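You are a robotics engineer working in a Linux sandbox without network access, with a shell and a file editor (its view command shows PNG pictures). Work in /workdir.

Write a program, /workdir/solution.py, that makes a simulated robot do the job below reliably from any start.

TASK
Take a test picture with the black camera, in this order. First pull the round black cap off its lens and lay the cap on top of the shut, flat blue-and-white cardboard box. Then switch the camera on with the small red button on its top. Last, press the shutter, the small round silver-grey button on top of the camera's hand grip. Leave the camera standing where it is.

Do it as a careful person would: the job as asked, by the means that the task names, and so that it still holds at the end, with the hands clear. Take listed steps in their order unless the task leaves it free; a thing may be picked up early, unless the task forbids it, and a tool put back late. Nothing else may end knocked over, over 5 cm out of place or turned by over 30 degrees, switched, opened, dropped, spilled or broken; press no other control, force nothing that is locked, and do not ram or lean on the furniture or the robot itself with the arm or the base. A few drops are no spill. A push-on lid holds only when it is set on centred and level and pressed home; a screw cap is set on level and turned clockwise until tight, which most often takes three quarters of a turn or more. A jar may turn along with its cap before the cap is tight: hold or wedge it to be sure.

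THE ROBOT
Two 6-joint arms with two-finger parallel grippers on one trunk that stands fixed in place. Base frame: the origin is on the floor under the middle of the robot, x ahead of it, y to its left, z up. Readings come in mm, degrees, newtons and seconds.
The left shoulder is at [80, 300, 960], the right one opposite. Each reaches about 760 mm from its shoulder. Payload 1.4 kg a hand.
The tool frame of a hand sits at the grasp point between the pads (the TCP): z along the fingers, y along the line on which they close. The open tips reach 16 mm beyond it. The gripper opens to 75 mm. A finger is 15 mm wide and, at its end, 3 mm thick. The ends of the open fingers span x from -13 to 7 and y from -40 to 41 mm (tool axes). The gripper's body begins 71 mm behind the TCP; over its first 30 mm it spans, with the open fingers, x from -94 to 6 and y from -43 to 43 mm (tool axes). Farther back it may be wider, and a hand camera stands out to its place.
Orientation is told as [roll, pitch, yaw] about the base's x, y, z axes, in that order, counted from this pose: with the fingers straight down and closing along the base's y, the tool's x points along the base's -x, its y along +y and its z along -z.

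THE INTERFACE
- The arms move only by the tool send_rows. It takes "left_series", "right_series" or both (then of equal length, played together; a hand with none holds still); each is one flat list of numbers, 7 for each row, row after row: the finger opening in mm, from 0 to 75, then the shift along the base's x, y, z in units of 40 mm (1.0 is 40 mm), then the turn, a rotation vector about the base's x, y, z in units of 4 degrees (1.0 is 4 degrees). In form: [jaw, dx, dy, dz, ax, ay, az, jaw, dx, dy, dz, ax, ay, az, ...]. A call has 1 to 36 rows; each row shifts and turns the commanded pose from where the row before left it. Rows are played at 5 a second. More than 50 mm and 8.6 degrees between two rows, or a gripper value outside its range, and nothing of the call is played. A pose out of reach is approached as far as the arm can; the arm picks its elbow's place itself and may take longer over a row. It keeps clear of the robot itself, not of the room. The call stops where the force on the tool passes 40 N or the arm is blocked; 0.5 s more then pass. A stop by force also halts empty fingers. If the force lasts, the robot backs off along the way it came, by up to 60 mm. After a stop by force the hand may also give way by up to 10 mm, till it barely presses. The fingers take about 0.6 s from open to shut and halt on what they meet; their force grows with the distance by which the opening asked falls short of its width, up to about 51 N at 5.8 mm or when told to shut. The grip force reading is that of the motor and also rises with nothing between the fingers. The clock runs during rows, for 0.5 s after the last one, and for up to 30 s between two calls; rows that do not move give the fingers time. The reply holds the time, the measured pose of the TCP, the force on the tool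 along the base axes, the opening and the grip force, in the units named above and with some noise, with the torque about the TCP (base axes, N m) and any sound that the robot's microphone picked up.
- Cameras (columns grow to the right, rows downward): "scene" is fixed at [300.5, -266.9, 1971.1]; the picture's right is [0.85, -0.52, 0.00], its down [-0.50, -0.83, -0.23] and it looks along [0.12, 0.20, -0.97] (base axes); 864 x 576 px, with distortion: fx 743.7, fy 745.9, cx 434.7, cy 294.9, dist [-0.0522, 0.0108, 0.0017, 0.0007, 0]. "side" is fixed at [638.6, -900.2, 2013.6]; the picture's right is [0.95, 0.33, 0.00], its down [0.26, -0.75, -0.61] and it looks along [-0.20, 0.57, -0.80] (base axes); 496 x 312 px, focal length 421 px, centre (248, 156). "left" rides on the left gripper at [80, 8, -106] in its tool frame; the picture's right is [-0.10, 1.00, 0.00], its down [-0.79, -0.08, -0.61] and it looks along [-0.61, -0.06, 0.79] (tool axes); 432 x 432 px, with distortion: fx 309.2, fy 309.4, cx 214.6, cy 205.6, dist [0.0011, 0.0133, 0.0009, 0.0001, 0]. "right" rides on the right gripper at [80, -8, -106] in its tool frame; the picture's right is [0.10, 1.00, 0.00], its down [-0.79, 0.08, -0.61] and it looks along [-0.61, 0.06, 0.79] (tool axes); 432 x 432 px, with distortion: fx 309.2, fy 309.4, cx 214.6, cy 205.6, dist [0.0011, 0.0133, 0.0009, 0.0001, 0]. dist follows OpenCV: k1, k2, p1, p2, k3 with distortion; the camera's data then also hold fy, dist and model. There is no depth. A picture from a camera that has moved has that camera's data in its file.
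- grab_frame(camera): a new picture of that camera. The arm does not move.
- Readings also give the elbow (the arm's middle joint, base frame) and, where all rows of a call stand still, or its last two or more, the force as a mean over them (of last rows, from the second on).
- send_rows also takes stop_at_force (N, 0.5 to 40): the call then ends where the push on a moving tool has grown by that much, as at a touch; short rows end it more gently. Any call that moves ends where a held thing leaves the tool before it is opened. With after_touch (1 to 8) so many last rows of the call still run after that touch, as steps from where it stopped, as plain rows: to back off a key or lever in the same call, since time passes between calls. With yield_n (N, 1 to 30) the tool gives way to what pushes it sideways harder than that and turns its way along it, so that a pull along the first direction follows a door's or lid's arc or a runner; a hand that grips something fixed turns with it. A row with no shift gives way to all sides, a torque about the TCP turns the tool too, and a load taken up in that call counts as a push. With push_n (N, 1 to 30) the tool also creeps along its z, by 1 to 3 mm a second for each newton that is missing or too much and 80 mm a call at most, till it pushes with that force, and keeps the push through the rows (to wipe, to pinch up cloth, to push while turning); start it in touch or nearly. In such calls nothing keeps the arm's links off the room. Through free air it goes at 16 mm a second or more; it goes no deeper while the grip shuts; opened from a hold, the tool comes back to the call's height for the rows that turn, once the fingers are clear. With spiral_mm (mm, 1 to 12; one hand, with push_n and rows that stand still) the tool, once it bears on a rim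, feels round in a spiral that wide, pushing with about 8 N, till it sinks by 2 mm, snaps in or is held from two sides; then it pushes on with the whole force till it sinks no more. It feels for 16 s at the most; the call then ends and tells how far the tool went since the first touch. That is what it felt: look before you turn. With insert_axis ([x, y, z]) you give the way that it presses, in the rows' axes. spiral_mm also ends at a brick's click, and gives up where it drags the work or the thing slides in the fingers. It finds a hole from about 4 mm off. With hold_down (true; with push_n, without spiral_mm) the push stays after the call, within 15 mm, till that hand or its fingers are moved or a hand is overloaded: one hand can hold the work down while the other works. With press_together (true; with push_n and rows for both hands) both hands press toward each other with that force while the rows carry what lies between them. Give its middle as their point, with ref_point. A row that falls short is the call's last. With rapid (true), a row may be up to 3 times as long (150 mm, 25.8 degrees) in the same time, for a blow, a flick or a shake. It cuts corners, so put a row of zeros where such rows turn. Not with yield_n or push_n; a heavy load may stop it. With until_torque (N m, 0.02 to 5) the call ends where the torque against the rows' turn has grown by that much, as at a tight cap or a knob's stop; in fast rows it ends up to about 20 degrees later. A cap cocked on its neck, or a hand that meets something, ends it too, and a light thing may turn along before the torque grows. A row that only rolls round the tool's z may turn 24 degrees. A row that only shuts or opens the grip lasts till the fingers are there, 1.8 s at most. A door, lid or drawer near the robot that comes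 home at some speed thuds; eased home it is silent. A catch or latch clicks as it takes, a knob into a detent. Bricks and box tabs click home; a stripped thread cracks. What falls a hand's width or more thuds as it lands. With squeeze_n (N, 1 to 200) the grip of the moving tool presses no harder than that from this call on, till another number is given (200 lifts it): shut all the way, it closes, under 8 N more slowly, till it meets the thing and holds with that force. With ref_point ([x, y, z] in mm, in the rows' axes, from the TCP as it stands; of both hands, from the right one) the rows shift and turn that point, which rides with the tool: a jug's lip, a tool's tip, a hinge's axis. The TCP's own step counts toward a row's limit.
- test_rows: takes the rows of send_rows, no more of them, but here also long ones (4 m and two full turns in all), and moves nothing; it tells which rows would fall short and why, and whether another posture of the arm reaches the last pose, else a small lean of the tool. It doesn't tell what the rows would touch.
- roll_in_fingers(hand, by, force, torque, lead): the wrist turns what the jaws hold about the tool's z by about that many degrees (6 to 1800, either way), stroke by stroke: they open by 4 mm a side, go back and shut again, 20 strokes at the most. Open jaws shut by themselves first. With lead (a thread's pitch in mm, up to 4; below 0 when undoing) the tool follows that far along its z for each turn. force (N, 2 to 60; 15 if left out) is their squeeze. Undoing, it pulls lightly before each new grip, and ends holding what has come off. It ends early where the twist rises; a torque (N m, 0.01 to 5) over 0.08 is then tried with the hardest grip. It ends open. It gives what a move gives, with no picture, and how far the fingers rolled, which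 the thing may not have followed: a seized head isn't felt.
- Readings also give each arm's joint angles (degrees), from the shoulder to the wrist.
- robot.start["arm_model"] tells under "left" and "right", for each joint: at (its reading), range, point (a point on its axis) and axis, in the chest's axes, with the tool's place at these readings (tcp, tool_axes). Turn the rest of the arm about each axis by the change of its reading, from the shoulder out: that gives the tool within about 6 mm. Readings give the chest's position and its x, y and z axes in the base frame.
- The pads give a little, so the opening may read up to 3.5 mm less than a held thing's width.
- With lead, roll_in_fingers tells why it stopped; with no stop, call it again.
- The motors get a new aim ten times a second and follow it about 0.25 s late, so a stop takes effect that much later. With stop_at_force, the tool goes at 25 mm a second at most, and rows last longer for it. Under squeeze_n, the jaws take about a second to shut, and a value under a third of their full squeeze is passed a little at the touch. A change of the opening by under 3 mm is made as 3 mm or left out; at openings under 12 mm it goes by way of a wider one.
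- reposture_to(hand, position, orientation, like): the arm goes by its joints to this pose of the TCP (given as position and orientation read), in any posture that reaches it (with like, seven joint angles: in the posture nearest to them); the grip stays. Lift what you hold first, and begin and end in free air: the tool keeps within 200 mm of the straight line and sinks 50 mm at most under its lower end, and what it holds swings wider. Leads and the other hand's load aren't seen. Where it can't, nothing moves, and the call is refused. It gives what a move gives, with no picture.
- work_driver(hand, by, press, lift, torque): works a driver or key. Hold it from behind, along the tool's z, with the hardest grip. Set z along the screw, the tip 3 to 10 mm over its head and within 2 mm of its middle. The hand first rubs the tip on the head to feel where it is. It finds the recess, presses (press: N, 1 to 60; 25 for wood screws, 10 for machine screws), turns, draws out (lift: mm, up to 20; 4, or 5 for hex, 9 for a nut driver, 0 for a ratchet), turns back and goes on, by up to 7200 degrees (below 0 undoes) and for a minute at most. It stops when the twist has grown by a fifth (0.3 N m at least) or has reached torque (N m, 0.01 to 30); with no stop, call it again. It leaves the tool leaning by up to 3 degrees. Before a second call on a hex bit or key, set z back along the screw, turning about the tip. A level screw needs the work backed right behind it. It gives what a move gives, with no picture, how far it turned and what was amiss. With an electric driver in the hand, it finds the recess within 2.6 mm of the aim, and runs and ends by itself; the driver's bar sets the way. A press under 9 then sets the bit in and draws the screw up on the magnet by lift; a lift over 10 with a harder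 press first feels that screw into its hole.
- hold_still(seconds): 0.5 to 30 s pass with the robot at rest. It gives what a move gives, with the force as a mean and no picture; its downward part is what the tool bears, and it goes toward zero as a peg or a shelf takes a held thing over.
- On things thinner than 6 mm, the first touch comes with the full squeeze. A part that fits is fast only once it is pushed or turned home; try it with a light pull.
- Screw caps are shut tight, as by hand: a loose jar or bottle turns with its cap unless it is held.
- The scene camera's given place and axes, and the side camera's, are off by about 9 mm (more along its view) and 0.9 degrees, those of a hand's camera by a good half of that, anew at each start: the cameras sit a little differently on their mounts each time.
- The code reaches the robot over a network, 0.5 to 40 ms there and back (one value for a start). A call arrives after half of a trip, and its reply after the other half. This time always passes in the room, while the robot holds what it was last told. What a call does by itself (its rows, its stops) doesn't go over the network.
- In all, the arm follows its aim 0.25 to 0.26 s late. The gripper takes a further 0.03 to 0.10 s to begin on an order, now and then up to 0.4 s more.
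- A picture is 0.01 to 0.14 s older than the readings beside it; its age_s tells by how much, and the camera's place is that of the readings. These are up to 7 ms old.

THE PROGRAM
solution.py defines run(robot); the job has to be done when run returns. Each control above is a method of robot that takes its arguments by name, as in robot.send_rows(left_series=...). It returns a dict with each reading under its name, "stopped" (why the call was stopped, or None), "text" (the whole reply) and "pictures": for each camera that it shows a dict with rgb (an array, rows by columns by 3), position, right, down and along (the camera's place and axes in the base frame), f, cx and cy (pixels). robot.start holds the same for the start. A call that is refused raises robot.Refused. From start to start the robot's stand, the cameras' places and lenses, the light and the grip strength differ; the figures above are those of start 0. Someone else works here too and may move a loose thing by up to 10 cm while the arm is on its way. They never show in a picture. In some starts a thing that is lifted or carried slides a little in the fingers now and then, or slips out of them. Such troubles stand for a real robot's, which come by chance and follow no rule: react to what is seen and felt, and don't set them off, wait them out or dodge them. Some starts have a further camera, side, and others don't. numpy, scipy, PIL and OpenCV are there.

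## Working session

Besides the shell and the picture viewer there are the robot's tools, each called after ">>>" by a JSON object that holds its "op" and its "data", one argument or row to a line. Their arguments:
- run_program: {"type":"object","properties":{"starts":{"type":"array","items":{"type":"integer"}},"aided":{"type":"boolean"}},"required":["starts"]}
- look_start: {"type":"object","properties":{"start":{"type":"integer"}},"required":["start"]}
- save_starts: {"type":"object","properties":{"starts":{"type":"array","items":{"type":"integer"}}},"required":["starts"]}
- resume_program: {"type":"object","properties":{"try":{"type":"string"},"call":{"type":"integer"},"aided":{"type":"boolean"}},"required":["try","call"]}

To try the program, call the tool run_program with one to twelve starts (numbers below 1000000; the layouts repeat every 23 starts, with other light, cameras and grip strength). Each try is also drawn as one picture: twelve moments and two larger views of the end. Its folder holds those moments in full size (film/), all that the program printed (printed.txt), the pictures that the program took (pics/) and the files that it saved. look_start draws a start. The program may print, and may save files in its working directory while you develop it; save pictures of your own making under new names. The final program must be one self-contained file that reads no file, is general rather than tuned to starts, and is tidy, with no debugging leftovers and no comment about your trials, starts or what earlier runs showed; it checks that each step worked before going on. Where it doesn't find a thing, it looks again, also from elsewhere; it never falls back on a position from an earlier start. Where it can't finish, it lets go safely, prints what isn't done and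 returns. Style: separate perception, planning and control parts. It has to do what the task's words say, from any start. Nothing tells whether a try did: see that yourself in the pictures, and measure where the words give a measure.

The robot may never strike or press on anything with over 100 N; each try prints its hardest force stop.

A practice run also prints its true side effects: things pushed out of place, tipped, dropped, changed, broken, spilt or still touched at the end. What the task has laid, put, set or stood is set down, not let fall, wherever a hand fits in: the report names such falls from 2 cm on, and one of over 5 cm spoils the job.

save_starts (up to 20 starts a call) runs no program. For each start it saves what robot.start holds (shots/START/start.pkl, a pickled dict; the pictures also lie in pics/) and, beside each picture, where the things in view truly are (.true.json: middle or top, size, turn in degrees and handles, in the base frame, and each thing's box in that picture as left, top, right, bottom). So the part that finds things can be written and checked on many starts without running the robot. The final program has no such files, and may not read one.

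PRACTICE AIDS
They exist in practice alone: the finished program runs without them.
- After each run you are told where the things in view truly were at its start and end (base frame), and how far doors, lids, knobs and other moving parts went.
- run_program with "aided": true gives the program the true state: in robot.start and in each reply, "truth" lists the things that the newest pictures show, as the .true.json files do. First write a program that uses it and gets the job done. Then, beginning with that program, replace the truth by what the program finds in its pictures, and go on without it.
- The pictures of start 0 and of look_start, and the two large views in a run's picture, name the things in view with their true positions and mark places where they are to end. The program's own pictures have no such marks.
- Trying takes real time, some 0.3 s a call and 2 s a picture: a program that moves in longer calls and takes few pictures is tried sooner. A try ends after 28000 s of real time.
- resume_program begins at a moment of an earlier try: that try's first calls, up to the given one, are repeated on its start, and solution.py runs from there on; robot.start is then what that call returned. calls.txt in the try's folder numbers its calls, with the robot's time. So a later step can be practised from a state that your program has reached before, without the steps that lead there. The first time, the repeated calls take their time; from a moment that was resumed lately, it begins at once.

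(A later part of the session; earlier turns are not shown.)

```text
truly, at the start (base frame, mm): lens focus ring middle [457.0, -12.0, 937.0], turned to 0.0 degrees (shut 0.0, open 90.0); camera box middle [544.0, -414.0, 918.0], turned -104.0 degrees; camera power button middle [497.0, 42.0, 973.0], slid to -0.0 (shut 0.0, open 2.0); shutter button middle [474.0, 42.0, 973.0], slid to -0.0 (shut 0.0, open 2.0); rinse button middle [377.0, -296.0, 754.0], slid to -0.0 (shut 0.0, open 2.0); start button middle [377.0, -339.0, 756.0], slid to -0.0 (shut 0.0, open 2.0); soak button middle [377.0, -259.0, 754.0], slid to -0.0 (shut 0.0, open 2.0); washer power button middle [377.0, -376.0, 768.0], slid to -0.0 (shut 0.0, open 2.0); hot button middle [377.0, -222.0, 754.0], slid to -0.0 (shut 0.0, open 2.0); program dial middle [369.0, -461.0, 771.0], turned to 0.0 degrees (shut 0.0, open 324.0); latte mug middle [471.0, -207.0, 964.0], turned 166.0 degrees; camera box lid middle [544.0, -414.0, 939.0], turned to -0.0 degrees (shut 0.0, open 150.0); tea mug middle [541.0, -152.0, 954.0], turned 167.0 degrees; soap drawer middle [442.0, -46.0, 791.0], slid to 0.0 (shut 0.0, open 190.0); lens cap middle [435.0, -12.0, 937.0], turned -90.0 degrees; mode dial middle [512.0, -54.0, 978.0], turned to 0.0 degrees (shut 0.0, open 200.0)
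truly, at the end (base frame, mm): lens focus ring middle [457.0, -12.0, 937.0], turned to 0.0 degrees (shut 0.0, open 90.0); camera box middle [547.0, -415.0, 918.0], turned -104.0 degrees; camera power button middle [497.0, 42.0, 973.0], slid to -0.0 (shut 0.0, open 2.0); shutter button middle [474.0, 42.0, 973.0], slid to -0.0 (shut 0.0, open 2.0); latte mug middle [471.0, -207.0, 964.0], turned 166.0 degrees; tea mug middle [541.0, -152.0, 954.0], turned 167.0 degrees; lens cap middle [527.0, -407.0, 944.0], turned 139.0 degrees; mode dial middle [512.0, -54.0, 978.0], turned to 0.0 degrees (shut 0.0, open 200.0); camera box lid middle [547.0, -415.0, 939.0], turned to -0.0 degrees (shut 0.0, open 150.0); camera battery middle [524.0, 39.0, 962.0], turned -90.0 degrees; camera middle [501.0, -10.0, 948.0], turned -90.0 degrees; program dial middle [369.0, -461.0, 771.0], turned to 0.0 degrees (shut 0.0, open 324.0); soap drawer middle [442.0, -46.0, 791.0], slid to 0.0 (shut 0.0, open 190.0); left heat dial middle [712.0, -246.0, 1192.0], turned to 0.0 degrees (shut 0.0, open 300.0); left fryer drawer middle [728.0, -291.0, 992.0], slid to 0.0 (shut 0.0, open 200.0); fryer timer dial middle [706.0, -354.0, 1192.0], turned to 0.0 degrees (shut 0.0, open 300.0)
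truly, parts that move: lens focus ring turns from 0 (shut) to 90 (open) degrees: 0 at the start, 0 to 0 on the way, 0 at the end; camera power button slides from 0 (shut) to 2 (open) mm: -0 at the start, -0 to 2 on the way, -0 at the end; shutter button slides from 0 (shut) to 2 (open) mm: -0 at the start, -0 to 2 on the way, -0 at the end; rinse button slides from 0 (shut) to 2 (open) mm: -0 at the start, -0 to -0 on the way, -0 at the end; start button slides from 0 (shut) to 2 (open) mm: -0 at the start, -0 to -0 on the way, -0 at the end; soak button slides from 0 (shut) to 2 (open) mm: -0 at the start, -0 to -0 on the way, -0 at the end; washer power button slides from 0 (shut) to 2 (open) mm: -0 at the start, -0 to -0 on the way, -0 at the end; hot button slides from 0 (shut) to 2 (open) mm: -0 at the start, -0 to -0 on the way, -0 at the end
Done: the cap lies on the box, and the power button and the shutter have each clicked.

start 95: the program ran to its end; ended at 167 s after 133 calls; force stops 0; side effects: none; picture: runs/029_start95/film.png
truly, at the start (base frame, mm): lens focus ring middle [407.0, 38.0, 937.0], turned to 0.0 degrees (shut 0.0, open 90.0); camera box middle [494.0, -364.0, 918.0], turned -104.0 degrees; camera power button middle [447.0, 92.0, 973.0], slid to -0.0 (shut 0.0, open 2.0); shutter button middle [424.0, 92.0, 973.0], slid to -0.0 (shut 0.0, open 2.0); washer power button middle [327.0, -326.0, 768.0], slid to -0.0 (shut 0.0, open 2.0); start button middle [327.0, -289.0, 756.0], slid to -0.0 (shut 0.0, open 2.0); rinse button middle [327.0, -246.0, 754.0], slid to -0.0 (shut 0.0, open 2.0); program dial middle [319.0, -411.0, 771.0], turned to 0.0 degrees (shut 0.0, open 324.0); soak button middle [327.0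, -209.0, 754.0], slid to -0.0 (shut 0.0, open 2.0); hot button middle [327.0, -172.0, 754.0], slid to -0.0 (shut 0.0, open 2.0); camera box lid middle [494.0, -364.0, 939.0], turned to -0.0 degrees (shut 0.0, open 150.0); latte mug middle [421.0, -157.0, 964.0], turned 166.0 degrees; lens cap middle [385.0, 38.0, 937.0], turned -90.0 degrees; camera battery middle [474.0, 89.0, 962.0], turned -90.0 degrees; tea mug middle [491.0, -102.0, 954.0], turned 167.0 degrees; camera middle [451.0, 40.0, 948.0], turned -90.0 degrees
truly, at the end (base frame, mm): lens focus ring middle [407.0, 38.0, 937.0], turned to 0.1 degrees (shut 0.0, open 90.0); camera box middle [494.0, -364.0, 918.0], turned -104.0 degrees; camera power button middle [447.0, 92.0, 973.0], slid to -0.0 (shut 0.0, open 2.0); shutter button middle [424.0, 92.0, 973.0], slid to -0.0 (shut 0.0, open 2.0); latte mug middle [421.0, -157.0, 964.0], turned 166.0 degrees; lens cap middle [468.0, -361.0, 944.0], turned 143.0 degrees; camera battery middle [475.0, 89.0, 962.0], turned -90.0 degrees; camera box lid middle [494.0, -364.0, 939.0], turned to -0.0 degrees (shut 0.0, open 150.0); tea mug middle [491.0, -102.0, 954.0], turned 167.0 degrees; next button middle [487.0, 94.0, 929.0], slid to -0.0 (shut 0.0, open 2.0); camera middle [451.0, 40.0, 948.0], turned -90.0 degrees; mode dial middle [462.0, -4.0, 978.0], turned to 0.0 degrees (shut 0.0, open 200.0); fryer timer dial middle [656.0, -304.0, 1192.0], turned to 0.0 degrees (shut 0.0, open 300.0); left heat dial middle [662.0, -196.0, 1192.0], turned to 0.0 degrees (shut 0.0, open 300.0); tumbler middle [620.0, 110.0, 946.0], turned -90.0 degrees; program dial middle [319.0, -411.0, 771.0], turned to 0.0 degrees (shut 0.0, open 324.0)
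truly, parts that move: lens focus ring turns from 0 (shut) to 90 (open) degrees: 0 at the start, 0 to 0.1 on the way, 0.1 at the end; camera power button slides from 0 (shut) to 2 (open) mm: -0 at the start, -0 to 2 on the way, -0 at the end; shutter button slides from 0 (shut) to 2 (open) mm: -0 at the start, -0 to 2 on the way, -0 at the end; washer power button slides from 0 (shut) to 2 (open) mm: -0 at the start, -0 to -0 on the way, -0 at the end; start button slides from 0 (shut) to 2 (open) mm: -0 at the start, -0 to -0 on the way, -0 at the end; rinse button slides from 0 (shut) to 2 (open) mm: -0 at the start, -0 to -0 on the way, -0 at the end; program dial turns from 0 (shut) to 324 (open) degrees: 0 at the start, 0 to 0 on the way, 0 at the end; soak button slides from 0 (shut) to 2 (open) mm: -0 at the start, -0 to -0 on the way, -0 at the end
Done: the cap lies on the box, and the power button and the shutter have each clicked.

start 96: the program ran to its end; ended at 164 s after 110 calls; force stops 0; side effects: none; picture: runs/029_start96/film.png
truly, at the start (base frame, mm): lens focus ring middle [457.0, -62.0, 937.0], turned to 0.0 degrees (shut 0.0, open 90.0); camera box middle [544.0, -464.0, 918.0], turned -104.0 degrees; camera power button middle [497.0, -8.0, 973.0], slid to -0.0 (shut 0.0, open 2.0); shutter button middle [474.0, -8.0, 973.0], slid to -0.0 (shut 0.0, open 2.0); soak button middle [377.0, -309.0, 754.0], slid to -0.0 (shut 0.0, open 2.0); hot button middle [377.0, -272.0, 754.0], slid to -0.0 (shut 0.0, open 2.0); rinse button middle [377.0, -346.0, 754.0], slid to -0.0 (shut 0.0, open 2.0); start button middle [377.0, -389.0, 756.0], slid to -0.0 (shut 0.0, open 2.0); washer power button middle [377.0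, -426.0, 768.0], slid to -0.0 (shut 0.0, open 2.0); latte mug middle [471.0, -257.0, 964.0], turned 166.0 degrees; program dial middle [369.0, -511.0, 771.0], turned to 0.0 degrees (shut 0.0, open 324.0); soap drawer middle [442.0, -96.0, 791.0], slid to 0.0 (shut 0.0, open 190.0); tea mug middle [541.0, -202.0, 954.0], turned 167.0 degrees; lens cap middle [435.0, -62.0, 937.0], turned -90.0 degrees; camera box lid middle [544.0, -464.0, 939.0], turned to -0.0 degrees (shut 0.0, open 150.0); mode dial middle [512.0, -104.0, 978.0], turned to 0.0 degrees (shut 0.0, open 200.0)
truly, at the end (base frame, mm): lens focus ring middle [458.0, -62.0, 937.0], turned to 0.0 degrees (shut 0.0, open 90.0); camera box middle [547.0, -466.0, 918.0], turned -104.0 degrees; camera power button middle [497.0, -8.0, 973.0], slid to -0.0 (shut 0.0, open 2.0); shutter button middle [474.0, -8.0, 973.0], slid to -0.0 (shut 0.0, open 2.0); latte mug middle [471.0, -257.0, 964.0], turned 166.0 degrees; mode dial middle [512.0, -104.0, 978.0], turned to 0.0 degrees (shut 0.0, open 200.0); tea mug middle [541.0, -202.0, 954.0], turned 167.0 degrees; camera middle [501.0, -60.0, 948.0], turned -90.0 degrees; lens cap middle [523.0, -460.0, 944.0], turned 130.0 degrees; camera battery middle [525.0, -11.0, 962.0], turned -90.0 degrees; camera box lid middle [547.0, -466.0, 939.0], turned to -0.0 degrees (shut 0.0, open 150.0); soap drawer middle [442.0, -96.0, 791.0], slid to 0.0 (shut 0.0, open 190.0); left heat dial middle [712.0, -296.0, 1192.0], turned to 0.0 degrees (shut 0.0, open 300.0); program dial middle [369.0, -511.0, 771.0], turned to 0.0 degrees (shut 0.0, open 324.0); left fryer drawer middle [728.0, -341.0, 992.0], slid to 0.0 (shut 0.0, open 200.0); fryer timer dial middle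 [706.0, -404.0, 1192.0], turned to 0.0 degrees (shut 0.0, open 300.0)
truly, parts that move: lens focus ring turns from 0 (shut) to 90 (open) degrees: 0 at the start, 0 to 0.1 on the way, 0 at the end; camera power button slides from 0 (shut) to 2 (open) mm: -0 at the start, -0 to 2 on the way, -0 at the end; shutter button slides from 0 (shut) to 2 (open) mm: -0 at the start, -0 to 2 on the way, -0 at the end; soak button slides from 0 (shut) to 2 (open) mm: -0 at the start, -0 to -0 on the way, -0 at the end; hot button slides from 0 (shut) to 2 (open) mm: -0 at the start, -0 to -0 on the way, -0 at the end; rinse button slides from 0 (shut) to 2 (open) mm: -0 at the start, -0 to -0 on the way, -0 at the end; start button slides from 0 (shut) to 2 (open) mm: -0 at the start, -0 to -0 on the way, -0 at the end; washer power button slides from 0 (shut) to 2 (open) mm: -0 at the start, -0 to -0 on the way, -0 at the end
Done: the cap lies on the box, and the power button and the shutter have each clicked.

start 80: the program ran to its end; ended at 157 s after 105 calls; force stops 0; side effects: none; picture: runs/029_start80/film.png
truly, at the start (base frame, mm): lens focus ring middle [457.0, -12.0, 937.0], turned to 0.0 degrees (shut 0.0, open 90.0); camera box middle [544.0, -414.0, 918.0], turned -104.0 degrees; camera power button middle [497.0, 42.0, 973.0], slid to -0.0 (shut 0.0, open 2.0); shutter button middle [474.0, 42.0, 973.0], slid to -0.0 (shut 0.0, open 2.0); rinse button middle [377.0, -296.0, 754.0], slid to -0.0 (shut 0.0, open 2.0); start button middle [377.0, -339.0, 756.0], slid to -0.0 (shut 0.0, open 2.0); soak button middle [377.0, -259.0, 754.0], slid to -0.0 (shut 0.0, open 2.0); hot button middle [377.0, -222.0, 754.0], slid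 to -0.0 (shut 0.0, open 2.0); program dial middle [369.0, -461.0, 771.0], turned to 0.0 degrees (shut 0.0, open 324.0); latte mug middle [471.0, -207.0, 964.0], turned 166.0 degrees; camera box lid middle [544.0, -414.0, 939.0], turned to -0.0 degrees (shut 0.0, open 150.0); tea mug middle [541.0, -152.0, 954.0], turned 167.0 degrees; soap drawer middle [442.0, -46.0, 791.0], slid to 0.0 (shut 0.0, open 190.0); lens cap middle [435.0, -12.0, 937.0], turned -90.0 degrees; mode dial middle [512.0, -54.0, 978.0], turned to 0.0 degrees (shut 0.0, open 200.0); camera battery middle [524.0, 39.0, 962.0], turned -90.0 degrees
truly, at the end (base frame, mm): lens focus ring middle [458.0, -12.0, 937.0], turned to 0.0 degrees (shut 0.0, open 90.0); camera box middle [545.0, -414.0, 918.0], turned -104.0 degrees; camera power button middle [498.0, 42.0, 973.0], slid to -0.0 (shut 0.0, open 2.0); shutter button middle [475.0, 42.0, 973.0], slid to -0.0 (shut 0.0, open 2.0); latte mug middle [471.0, -207.0, 964.0], turned 166.0 degrees; tea mug middle [541.0, -152.0, 954.0], turned 167.0 degrees; lens cap middle [521.0, -404.0, 944.0], turned 138.0 degrees; mode dial middle [512.0, -54.0, 978.0], turned to 0.0 degrees (shut 0.0, open 200.0); camera box lid middle [545.0, -414.0, 939.0], turned to -0.0 degrees (shut 0.0, open 150.0); camera battery middle [525.0, 39.0, 962.0], turned -90.0 degrees; camera middle [501.0, -10.0, 948.0], turned -90.0 degrees; soap drawer middle [442.0, -46.0, 791.0], slid to 0.0 (shut 0.0, open 190.0); program dial middle [369.0, -461.0, 771.0], turned to 0.0 degrees (shut 0.0, open 324.0); left heat dial middle [712.0, -246.0, 1192.0], turned to 0.0 degrees (shut 0.0, open 300.0); fryer timer dial middle [706.0, -354.0, 1192.0], turned to 0.0 degrees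 (shut 0.0, open 300.0); left fryer drawer middle [728.0, -291.0, 992.0], slid to 0.0 (shut 0.0, open 200.0)
truly, parts that move: lens focus ring turns from 0 (shut) to 90 (open) degrees: 0 at the start, 0 to 0 on the way, 0 at the end; camera power button slides from 0 (shut) to 2 (open) mm: -0 at the start, -0 to 2 on the way, -0 at the end; shutter button slides from 0 (shut) to 2 (open) mm: -0 at the start, -0 to 2 on the way, -0 at the end; rinse button slides from 0 (shut) to 2 (open) mm: -0 at the start, -0 to -0 on the way, -0 at the end; start button slides from 0 (shut) to 2 (open) mm: -0 at the start, -0 to -0 on the way, -0 at the end; soak button slides from 0 (shut) to 2 (open) mm: -0 at the start, -0 to -0 on the way, -0 at the end; hot button slides from 0 (shut) to 2 (open) mm: -0 at the start, -0 to -0 on the way, -0 at the end; program dial turns from 0 (shut) to 324 (open) degrees: 0 at the start, 0 to 0 on the way, 0 at the end
Done: the cap lies on the box, and the power button and the shutter have each clicked.

start 98: the program ran to its end; ended at 152 s after 110 calls; force stops 0; side effects: none; picture: runs/029_start98/film.png
truly, at the start (base frame, mm): lens focus ring middle [407.0, 38.0, 937.0], turned to 0.0 degrees (shut 0.0, open 90.0); camera box middle [494.0, -364.0, 918.0], turned -104.0 degrees; camera power button middle [447.0, 92.0, 973.0], slid to -0.0 (shut 0.0, open 2.0); shutter button middle [424.0, 92.0, 973.0], slid to -0.0 (shut 0.0, open 2.0); washer power button middle [327.0, -326.0, 768.0], slid to -0.0 (shut 0.0, open 2.0); start button middle [327.0, -289.0, 756.0], slid to -0.0 (shut 0.0, open 2.0); rinse button middle [327.0, -246.0, 754.0], slid to -0.0 (shut 0.0, open 2.0); program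 dial middle [319.0, -411.0, 771.0], turned to 0.0 degrees (shut 0.0, open 324.0); soak button middle [327.0, -209.0, 754.0], slid to -0.0 (shut 0.0, open 2.0); hot button middle [327.0, -172.0, 754.0], slid to -0.0 (shut 0.0, open 2.0); latte mug middle [421.0, -157.0, 964.0], turned 166.0 degrees; camera box lid middle [494.0, -364.0, 939.0], turned to -0.0 degrees (shut 0.0, open 150.0); lens cap middle [385.0, 38.0, 937.0], turned -90.0 degrees; camera battery middle [474.0, 89.0, 962.0], turned -90.0 degrees; tea mug middle [491.0, -102.0, 954.0], turned 167.0 degrees; camera middle [451.0, 40.0, 948.0], turned -90.0 degrees
truly, at the end (base frame, mm): lens focus ring middle [407.0, 38.0, 937.0], turned to 0.0 degrees (shut 0.0, open 90.0); camera box middle [494.0, -364.0, 918.0], turned -104.0 degrees; camera power button middle [447.0, 92.0, 973.0], slid to -0.0 (shut 0.0, open 2.0); shutter button middle [424.0, 92.0, 973.0], slid to -0.0 (shut 0.0, open 2.0); latte mug middle [421.0, -157.0, 964.0], turned 166.0 degrees; lens cap middle [473.0, -355.0, 944.0], turned 145.0 degrees; camera box lid middle [494.0, -364.0, 939.0], turned to -0.0 degrees (shut 0.0, open 150.0); camera battery middle [475.0, 89.0, 962.0], turned -90.0 degrees; tea mug middle [491.0, -102.0, 954.0], turned 167.0 degrees; camera middle [451.0, 40.0, 948.0], turned -90.0 degrees; mode dial middle [462.0, -4.0, 978.0], turned to 0.0 degrees (shut 0.0, open 200.0); fryer timer dial middle [656.0, -304.0, 1192.0], turned to 0.0 degrees (shut 0.0, open 300.0); left heat dial middle [662.0, -196.0, 1192.0], turned to 0.0 degrees (shut 0.0, open 300.0); program dial middle [319.0, -411.0, 771.0], turned to 0.0 degrees (shut 0.0, open 324.0); tumbler middle [620.0, 110.0, 946.0], turned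 -90.0 degrees; left fryer drawer middle [678.0, -241.0, 992.0], slid to 0.0 (shut 0.0, open 200.0)
truly, parts that move: lens focus ring turns from 0 (shut) to 90 (open) degrees: 0 at the start, 0 to 0.1 on the way, 0 at the end; camera power button slides from 0 (shut) to 2 (open) mm: -0 at the start, -0 to 2 on the way, -0 at the end; shutter button slides from 0 (shut) to 2 (open) mm: -0 at the start, -0 to 2 on the way, -0 at the end; washer power button slides from 0 (shut) to 2 (open) mm: -0 at the start, -0 to -0 on the way, -0 at the end; start button slides from 0 (shut) to 2 (open) mm: -0 at the start, -0 to -0 on the way, -0 at the end; rinse button slides from 0 (shut) to 2 (open) mm: -0 at the start, -0 to -0 on the way, -0 at the end; program dial turns from 0 (shut) to 324 (open) degrees: 0 at the start, 0 to 0 on the way, 0 at the end; soak button slides from 0 (shut) to 2 (open) mm: -0 at the start, -0 to -0 on the way, -0 at the end
Done: the cap lies on the box, and the power button and the shutter have each clicked.

start 99: the program ran to its end; ended at 163 s after 116 calls; force stops 0; side effects: none; picture: runs/029_start99/film.png
truly, at the start (base frame, mm): lens focus ring middle [457.0, -62.0, 937.0], turned to 0.0 degrees (shut 0.0, open 90.0); camera box middle [544.0, -464.0, 918.0], turned -104.0 degrees; camera power button middle [497.0, -8.0, 973.0], slid to -0.0 (shut 0.0, open 2.0); shutter button middle [474.0, -8.0, 973.0], slid to -0.0 (shut 0.0, open 2.0); soak button middle [377.0, -309.0, 754.0], slid to -0.0 (shut 0.0, open 2.0); hot button middle [377.0, -272.0, 754.0], slid to -0.0 (shut 0.0, open 2.0); rinse button middle [377.0, -346.0, 754.0], slid to -0.0 (shut 0.0, open 2.0); start button middle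 [377.0, -389.0, 756.0], slid to -0.0 (shut 0.0, open 2.0); washer power button middle [377.0, -426.0, 768.0], slid to -0.0 (shut 0.0, open 2.0); latte mug middle [472.0, -257.0, 964.0], turned 166.0 degrees; program dial middle [369.0, -511.0, 771.0], turned to 0.0 degrees (shut 0.0, open 324.0); soap drawer middle [442.0, -96.0, 791.0], slid to 0.0 (shut 0.0, open 190.0); tea mug middle [541.0, -202.0, 954.0], turned 167.0 degrees; lens cap middle [435.0, -62.0, 937.0], turned -90.0 degrees; camera box lid middle [544.0, -464.0, 939.0], turned to -0.0 degrees (shut 0.0, open 150.0); mode dial middle [512.0, -104.0, 978.0], turned to 0.0 degrees (shut 0.0, open 200.0)
truly, at the end (base frame, mm): lens focus ring middle [457.0, -62.0, 937.0], turned to 0.0 degrees (shut 0.0, open 90.0); camera box middle [546.0, -464.0, 918.0], turned -104.0 degrees; camera power button middle [497.0, -8.0, 973.0], slid to -0.0 (shut 0.0, open 2.0); shutter button middle [474.0, -8.0, 973.0], slid to -0.0 (shut 0.0, open 2.0); latte mug middle [471.0, -257.0, 964.0], turned 166.0 degrees; mode dial middle [513.0, -104.0, 978.0], turned to 0.0 degrees (shut 0.0, open 200.0); tea mug middle [541.0, -202.0, 954.0], turned 167.0 degrees; camera middle [501.0, -60.0, 948.0], turned -90.0 degrees; lens cap middle [522.0, -459.0, 944.0], turned 131.0 degrees; hot button middle [377.0, -272.0, 754.0], slid to -0.0 (shut 0.0, open 2.0); camera box lid middle [546.0, -464.0, 939.0], turned to -0.0 degrees (shut 0.0, open 150.0); soak button middle [377.0, -309.0, 754.0], slid to -0.0 (shut 0.0, open 2.0); camera battery middle [525.0, -11.0, 962.0], turned -90.0 degrees; rinse button middle [377.0, -346.0, 754.0], slid to -0.0 (shut 0.0, open 2.0); soap drawer middle [442.0, -96.0, 791.0],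 slid to 0.0 (shut 0.0, open 190.0); washer power button middle [377.0, -426.0, 768.0], slid to -0.0 (shut 0.0, open 2.0)
truly, parts that move: lens focus ring turns from 0 (shut) to 90 (open) degrees: 0 at the start, 0 to 0 on the way, 0 at the end; camera power button slides from 0 (shut) to 2 (open) mm: -0 at the start, -0 to 2 on the way, -0 at the end; shutter button slides from 0 (shut) to 2 (open) mm: -0 at the start, -0 to 2 on the way, -0 at the end; soak button slides from 0 (shut) to 2 (open) mm: -0 at the start, -0 to -0 on the way, -0 at the end; hot button slides from 0 (shut) to 2 (open) mm: -0 at the start, -0 to -0 on the way, -0 at the end; rinse button slides from 0 (shut) to 2 (open) mm: -0 at the start, -0 to -0 on the way, -0 at the end; start button slides from 0 (shut) to 2 (open) mm: -0 at the start, -0 to -0 on the way, -0 at the end; washer power button slides from 0 (shut) to 2 (open) mm: -0 at the start, -0 to -0 on the way, -0 at the end
Done: the cap lies on the box, and the power button and the shutter have each clicked.

start 81: the program ran to its end; ended at 181 s after 139 calls; force stops 0; side effects: none; picture: runs/029_start81/film.png
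truly, at the start (base frame, mm): lens focus ring middle [457.0, -12.0, 937.0], turned to 0.0 degrees (shut 0.0, open 90.0); camera box middle [544.0, -414.0, 918.0], turned -104.0 degrees; camera power button middle [497.0, 42.0, 973.0], slid to -0.0 (shut 0.0, open 2.0); shutter button middle [474.0, 42.0, 973.0], slid to -0.0 (shut 0.0, open 2.0); rinse button middle [377.0, -296.0, 754.0], slid to -0.0 (shut 0.0, open 2.0); start button middle [377.0, -339.0, 756.0], slid to -0.0 (shut 0.0, open 2.0); washer power button middle [377.0, -376.0, 768.0], slid to -0.0 (shut 0.0, open 2.0); soak button middle [377.0, -259.0, 754.0], slid to -0.0 (shut 0.0, open 2.0); hot button middle [377.0, -222.0, 754.0], slid to -0.0 (shut 0.0, open 2.0); program dial middle [369.0, -461.0, 771.0], turned to 0.0 degrees (shut 0.0, open 324.0); latte mug middle [471.0, -207.0, 964.0], turned 166.0 degrees; camera box lid middle [544.0, -414.0, 939.0], turned to -0.0 degrees (shut 0.0, open 150.0); tea mug middle [541.0, -152.0, 954.0], turned 167.0 degrees; soap drawer middle [442.0, -46.0, 791.0], slid to 0.0 (shut 0.0, open 190.0); lens cap middle [435.0, -12.0, 937.0], turned -90.0 degrees; mode dial middle [512.0, -54.0, 978.0], turned to 0.0 degrees (shut 0.0, open 200.0)
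truly, at the end (base frame, mm): lens focus ring middle [457.0, -12.0, 937.0], turned to 0.0 degrees (shut 0.0, open 90.0); camera box middle [546.0, -414.0, 918.0], turned -104.0 degrees; camera power button middle [497.0, 42.0, 973.0], slid to -0.0 (shut 0.0, open 2.0); shutter button middle [474.0, 42.0, 973.0], slid to -0.0 (shut 0.0, open 2.0); latte mug middle [471.0, -207.0, 964.0], turned 166.0 degrees; tea mug middle [541.0, -152.0, 954.0], turned 167.0 degrees; mode dial middle [512.0, -54.0, 978.0], turned to 0.0 degrees (shut 0.0, open 200.0); lens cap middle [526.0, -409.0, 944.0], turned 134.0 degrees; camera battery middle [524.0, 39.0, 962.0], turned -90.0 degrees; camera box lid middle [546.0, -414.0, 939.0], turned to -0.0 degrees (shut 0.0, open 150.0); camera middle [501.0, -10.0, 948.0], turned -90.0 degrees; soap drawer middle [442.0, -46.0, 791.0], slid to 0.0 (shut 0.0, open 190.0); program dial middle [369.0, -461.0, 771.0], turned to 0.0 degrees (shut 0.0, open 324.0); left heat dial middle [712.0, -246.0, 1192.0], turned to 0.0 degrees (shut 0.0, open 300.0); fryer timer dial middle [706.0, -354.0, 1192.0], turned to 0.0 degrees (shut 0.0, open 300.0); left fryer drawer middle [728.0, -291.0, 992.0], slid to 0.0 (shut 0.0, open 200.0)
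truly, parts that move: lens focus ring turns from 0 (shut) to 90 (open) degrees: 0 at the start, 0 to 0.1 on the way, 0 at the end; camera power button slides from 0 (shut) to 2 (open) mm: -0 at the start, -0 to 2 on the way, -0 at the end; shutter button slides from 0 (shut) to 2 (open) mm: -0 at the start, -0 to 2 on the way, -0 at the end; rinse button slides from 0 (shut) to 2 (open) mm: -0 at the start, -0 to -0 on the way, -0 at the end; start button slides from 0 (shut) to 2 (open) mm: -0 at the start, -0 to -0 on the way, -0 at the end; washer power button slides from 0 (shut) to 2 (open) mm: -0 at the start, -0 to -0 on the way, -0 at the end; soak button slides from 0 (shut) to 2 (open) mm: -0 at the start, -0 to -0 on the way, -0 at the end; hot button slides from 0 (shut) to 2 (open) mm: -0 at the start, -0 to -0 on the way, -0 at the end
Done: the cap lies on the box, and the power button and the shutter have each clicked.

start 101: the program ran to its end; ended at 167 s after 112 calls; force stops 0; side effects: none; picture: runs/029_start101/film.png
truly, at the start (base frame, mm): lens focus ring middle [457.0, -62.0, 937.0], turned to 0.0 degrees (shut 0.0, open 90.0); camera box middle [544.0, -464.0, 918.0], turned -104.0 degrees; camera power button middle [497.0, -8.0, 973.0], slid to -0.0 (shut 0.0, open 2.0); shutter button middle [474.0, -8.0, 973.0], slid to -0.0 (shut 0.0, open 2.0); soak button middle [377.0, -309.0, 754.0], slid to -0.0 (shut 0.0, open 2.0); hot button middle [377.0, -272.0, 754.0], slid to -0.0 (shut 0.0, open 2.0); rinse button middle [377.0, -346.0, 754.0], slid to -0.0 (shut 0.0, open 2.0); start button middle [377.0, -389.0, 756.0], slid to -0.0 (shut 0.0, open 2.0); washer power button middle [377.0, -426.0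, 768.0], slid to -0.0 (shut 0.0, open 2.0); latte mug middle [471.0, -257.0, 964.0], turned 166.0 degrees; program dial middle [369.0, -511.0, 771.0], turned to 0.0 degrees (shut 0.0, open 324.0); soap drawer middle [442.0, -96.0, 791.0], slid to 0.0 (shut 0.0, open 190.0); tea mug middle [541.0, -202.0, 954.0], turned 167.0 degrees; lens cap middle [435.0, -62.0, 937.0], turned -90.0 degrees; camera box lid middle [544.0, -464.0, 939.0], turned to -0.0 degrees (shut 0.0, open 150.0); mode dial middle [512.0, -104.0, 978.0], turned to 0.0 degrees (shut 0.0, open 200.0)
truly, at the end (base frame, mm): lens focus ring middle [457.0, -62.0, 937.0], turned to 0.1 degrees (shut 0.0, open 90.0); camera box middle [548.0, -467.0, 918.0], turned -104.0 degrees; camera power button middle [497.0, -8.0, 973.0], slid to -0.0 (shut 0.0, open 2.0); shutter button middle [474.0, -8.0, 973.0], slid to -0.0 (shut 0.0, open 2.0); latte mug middle [471.0, -257.0, 964.0], turned 166.0 degrees; mode dial middle [512.0, -104.0, 978.0], turned to 0.0 degrees (shut 0.0, open 200.0); tea mug middle [541.0, -202.0, 954.0], turned 167.0 degrees; camera middle [501.0, -60.0, 948.0], turned -90.0 degrees; lens cap middle [518.0, -466.0, 944.0], turned 130.0 degrees; camera battery middle [525.0, -11.0, 962.0], turned -90.0 degrees; camera box lid middle [548.0, -467.0, 939.0], turned to -0.0 degrees (shut 0.0, open 150.0); soap drawer middle [442.0, -96.0, 791.0], slid to 0.0 (shut 0.0, open 190.0); left heat dial middle [712.0, -296.0, 1192.0], turned to 0.0 degrees (shut 0.0, open 300.0); fryer timer dial middle [706.0, -404.0, 1192.0], turned to 0.0 degrees (shut 0.0, open 300.0); program dial middle [369.0, -511.0, 771.0], turned to 0.0 degrees (shut 0.0, open 324.0); left fryer drawer middle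 [728.0, -341.0, 992.0], slid to 0.0 (shut 0.0, open 200.0)
truly, parts that move: lens focus ring turns from 0 (shut) to 90 (open) degrees: 0 at the start, 0 to 0.2 on the way, 0.1 at the end; camera power button slides from 0 (shut) to 2 (open) mm: -0 at the start, -0 to 2 on the way, -0 at the end; shutter button slides from 0 (shut) to 2 (open) mm: -0 at the start, -0 to 2 on the way, -0 at the end; soak button slides from 0 (shut) to 2 (open) mm: -0 at the start, -0 to -0 on the way, -0 at the end; hot button slides from 0 (shut) to 2 (open) mm: -0 at the start, -0 to -0 on the way, -0 at the end; rinse button slides from 0 (shut) to 2 (open) mm: -0 at the start, -0 to -0 on the way, -0 at the end; start button slides from 0 (shut) to 2 (open) mm: -0 at the start, -0 to -0 on the way, -0 at the end; washer power button slides from 0 (shut) to 2 (open) mm: -0 at the start, -0 to -0 on the way, -0 at the end
Done: the cap lies on the box, and the power button and the shutter have each clicked.

start 82: the program ran to its end; ended at 170 s after 120 calls; force stops 0; side effects: none; picture: runs/029_start82/film.png
truly, at the start (base frame, mm): lens focus ring middle [457.0, -12.0, 937.0], turned to 0.0 degrees (shut 0.0, open 90.0); camera box middle [544.0, -414.0, 918.0], turned -104.0 degrees; camera power button middle [497.0, 42.0, 973.0], slid to -0.0 (shut 0.0, open 2.0); shutter button middle [474.0, 42.0, 973.0], slid to -0.0 (shut 0.0, open 2.0); rinse button middle [377.0, -296.0, 754.0], slid to -0.0 (shut 0.0, open 2.0); start button middle [377.0, -339.0, 756.0], slid to -0.0 (shut 0.0, open 2.0); soak button middle [377.0, -259.0, 754.0], slid to -0.0 (shut 0.0, open 2.0); washer power button middle [377.0, -376.0, 768.0], slid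 to -0.0 (shut 0.0, open 2.0); hot button middle [377.0, -222.0, 754.0], slid to -0.0 (shut 0.0, open 2.0); program dial middle [369.0, -461.0, 771.0], turned to 0.0 degrees (shut 0.0, open 324.0); latte mug middle [471.0, -207.0, 964.0], turned 166.0 degrees; camera box lid middle [544.0, -414.0, 939.0], turned to -0.0 degrees (shut 0.0, open 150.0); tea mug middle [541.0, -152.0, 954.0], turned 167.0 degrees; soap drawer middle [442.0, -46.0, 791.0], slid to 0.0 (shut 0.0, open 190.0); lens cap middle [435.0, -12.0, 937.0], turned -90.0 degrees; mode dial middle [512.0, -54.0, 978.0], turned to 0.0 degrees (shut 0.0, open 200.0)
truly, at the end (base frame, mm): lens focus ring middle [457.0, -12.0, 937.0], turned to 0.0 degrees (shut 0.0, open 90.0); camera box middle [545.0, -414.0, 918.0], turned -104.0 degrees; camera power button middle [497.0, 42.0, 973.0], slid to -0.0 (shut 0.0, open 2.0); shutter button middle [474.0, 42.0, 973.0], slid to -0.0 (shut 0.0, open 2.0); latte mug middle [471.0, -207.0, 964.0], turned 166.0 degrees; tea mug middle [541.0, -152.0, 954.0], turned 167.0 degrees; lens cap middle [517.0, -412.0, 944.0], turned 136.0 degrees; mode dial middle [512.0, -54.0, 978.0], turned to 0.0 degrees (shut 0.0, open 200.0); camera box lid middle [545.0, -414.0, 939.0], turned to -0.0 degrees (shut 0.0, open 150.0); camera battery middle [525.0, 39.0, 962.0], turned -90.0 degrees; camera middle [501.0, -10.0, 948.0], turned -90.0 degrees; soap drawer middle [442.0, -46.0, 791.0], slid to 0.0 (shut 0.0, open 190.0); program dial middle [369.0, -461.0, 771.0], turned to 0.0 degrees (shut 0.0, open 324.0); left heat dial middle [712.0, -246.0, 1192.0], turned to 0.0 degrees (shut 0.0, open 300.0); fryer timer dial middle [706.0, -354.0, 1192.0], turned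 to 0.0 degrees (shut 0.0, open 300.0); left fryer drawer middle [728.0, -291.0, 992.0], slid to 0.0 (shut 0.0, open 200.0)
truly, parts that move: lens focus ring turns from 0 (shut) to 90 (open) degrees: 0 at the start, 0 to 0 on the way, 0 at the end; camera power button slides from 0 (shut) to 2 (open) mm: -0 at the start, -0 to 2 on the way, -0 at the end; shutter button slides from 0 (shut) to 2 (open) mm: -0 at the start, -0 to 2 on the way, -0 at the end; rinse button slides from 0 (shut) to 2 (open) mm: -0 at the start, -0 to -0 on the way, -0 at the end; start button slides from 0 (shut) to 2 (open) mm: -0 at the start, -0 to -0 on the way, -0 at the end; soak button slides from 0 (shut) to 2 (open) mm: -0 at the start, -0 to -0 on the way, -0 at the end; washer power button slides from 0 (shut) to 2 (open) mm: -0 at the start, -0 to -0 on the way, -0 at the end; hot button slides from 0 (shut) to 2 (open) mm: -0 at the start, -0 to -0 on the way, -0 at the end
Done: the cap lies on the box, and the power button and the shutter have each clicked.
```

```bash
cd /workdir; md5sum solution.py; wc -l solution.py; ls runs | tail -15; ls runs/029_start101 | head; grep -n "open(\|np.load\|imread\|pickle\|truth" solution.py
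```

```text
ae082de6303a76895ed06eab2ecf66d3  solution.py
1123 solution.py
027_start7
028_start5
028_start7
029_start101
029_start78
029_start79
029_start80
029_start81
029_start82
029_start92
029_start93
029_start95
029_start96
029_start98
029_start99
calls.txt
film
film.png
pics
printed.txt
solution.py
```

View /workdir/runs/029_start101/film.png

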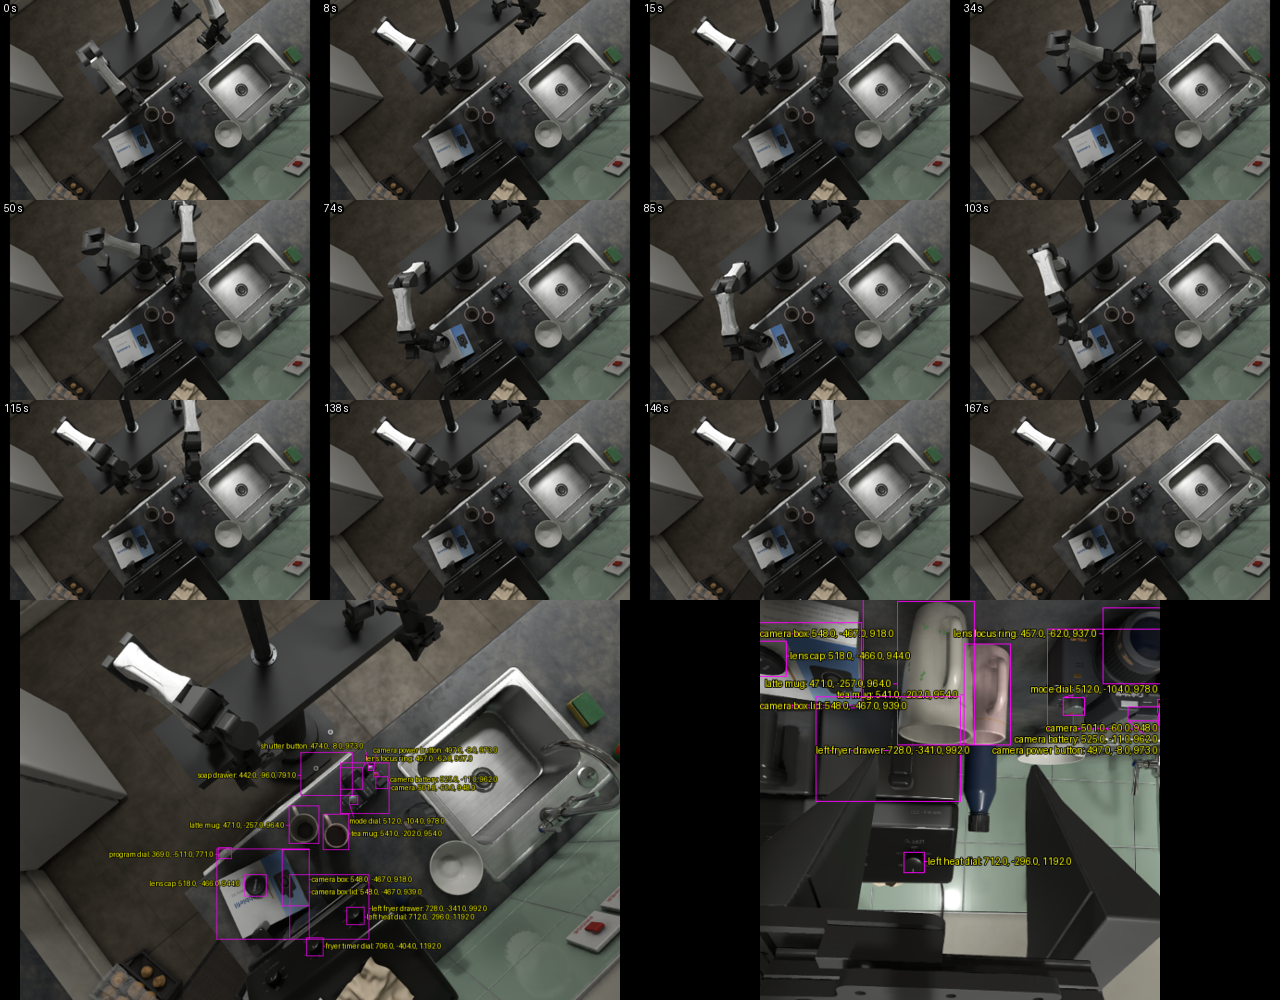

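```bash
cd /workdir; sed -n 1,25p solution.py; echo ...; tail -90 solution.py; for d in runs/029_*; do cmp -s solution.py $d/solution.py && echo "$d same: $(tail -1 $d/printed.txt)"; done
```

```text
"""Takes a test picture with the camera: lens cap onto the box, power button, shutter.

The left hand holds the camera down while the right hand pulls the cap off and lays it on the box; then the left hand
presses the two buttons. The fixed cameras tell roughly where things are. As the arms are soft and their readings are
off, each hand does the last centimetres by its own camera, which measures the things against its own fingers.
"""

import copy

import cv2
import numpy as np
from scipy.optimize import least_squares
from scipy.spatial.transform import Rotation


class Trouble(Exception):
    """A step did not work."""


# =============================================================================
# Geometry (mm and degrees, base frame unless said otherwise)
# =============================================================================

EX, EY, EZ = np.eye(3)
FINGERS_DOWN = np.diag([-1.0, 1.0, -1.0])
...
        arm.move(Pose([*arm.pose.p[:2], TRAVEL_HEIGHT], arm.pose.R))
        self.lid = self.search(spot_box, "the box")
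        self.carry_cap()
        for _ in range(4):
            before, lid = self.lid, spot_box(self.look_past_cap(), self.lid)
            if lid is None:
                raise Trouble("the box is not where it was")
            self.lid = lid
            arm.swing(self.over_lid())
            if np.linalg.norm(lid.p - before.p) < 35:
                break
        else:
            raise Trouble("the box does not stay in one place")
        arm.lower_to_rest()
        place = arm.pose(self.cap_in_tool.p)
        if not self.has_cap():
            raise Trouble("the cap has slipped from the fingers")
        if not -20 < place[2] - lid.p[2] < 40:
            raise Trouble("the cap does not come to rest on the lid")
        self.release_cap()
        self.search(lambda view: self.cap_on_box(view, lid.inverse()(place)), "the cap on the box")

    @staticmethod
    def cap_on_box(view, spot):
        lid = spot_box(view)
        return lid if lid is not None and lies_on_lid(view, lid, lid(spot)) else None

    def move_cap(self):
        if not self.cap_is_off:
            self.lid = self.search(spot_box, "the box")
            self.over_lid()  # the cap stays on the lens unless the box is within reach
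            self.pull_cap()
        elif not self.has_cap():
            self.pick_up_cap()
        self.lay_cap()

    # --- the whole job ---

    def stand_back(self):
        if not self.has_cap():
            self.right.set_jaw(OPEN)
        self.right.withdraw()
        self.left.withdraw()

    def attempt(self, step, *arguments):
        """Does a step; where it goes wrong, stands back and begins it anew, a few times."""
        for count in range(1, ATTEMPTS + 1):
            try:
                if count > 1:
                    self.stand_back()
                return step(*arguments)
            except Trouble as trouble:
                if count == ATTEMPTS:
                    raise
                print(f"Trying again: {trouble}.")

    def carry_out(self):
        for arm in (self.left, self.right):
            arm.move(raised(arm.hand), lookout(arm.hand))
            arm.calibrate()
        self.first_views = list(self.fixed_views())
        self.attempt(self.move_cap)
        self.to_do.pop(0)
        toggles = self.listener("click")
        self.attempt(self.press, POWER_BUTTON, lambda: toggles() % 2 == 1)
        self.to_do.pop(0)
        self.attempt(self.press, SHUTTER_BUTTON, self.listener("click"))
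        self.to_do.pop(0)

    def let_go(self):
        """Leaves off safely: the hands go clear, and a held cap is set down where the box was seen last."""
        self.stand_back()
        if self.has_cap():
            self.carry_cap()
            self.right.lower_to_rest()
            self.release_cap()


def run(robot):
    job = Job(robot)
    try:
        job.carry_out()
    except (Trouble, robot.Refused) as trouble:
        print(f"Giving up: {trouble}. Not done: {'; '.join(job.to_do)}.")
        try:
            job.let_go()
        except (Trouble, robot.Refused) as further:
            print(f"The hands stay where they are: {further}.")
    else:
        print("Done: the cap lies on the box, and the power button and the shutter have each clicked.")
runs/029_start101 same: Done: the cap lies on the box, and the power button and the shutter have each clicked.
runs/029_start78 same: Done: the cap lies on the box, and the power button and the shutter have each clicked.
runs/029_start79 same: Done: the cap lies on the box, and the power button and the shutter have each clicked.
runs/029_start80 same: Done: the cap lies on the box, and the power button and the shutter have each clicked.
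runs/029_start81 same: Done: the cap lies on the box, and the power button and the shutter have each clicked.
runs/029_start82 same: Done: the cap lies on the box, and the power button and the shutter have each clicked.
runs/029_start92 same: Done: the cap lies on the box, and the power button and the shutter have each clicked.
runs/029_start93 same: Done: the cap lies on the box, and the power button and the shutter have each clicked.
runs/029_start95 same: Done: the cap lies on the box, and the power button and the shutter have each clicked.
runs/029_start96 same: Done: the cap lies on the box, and the power button and the shutter have each clicked.
runs/029_start98 same: Done: the cap lies on the box, and the power button and the shutter have each clicked.
runs/029_start99 same: Done: the cap lies on the box, and the power button and the shutter have each clicked.
```

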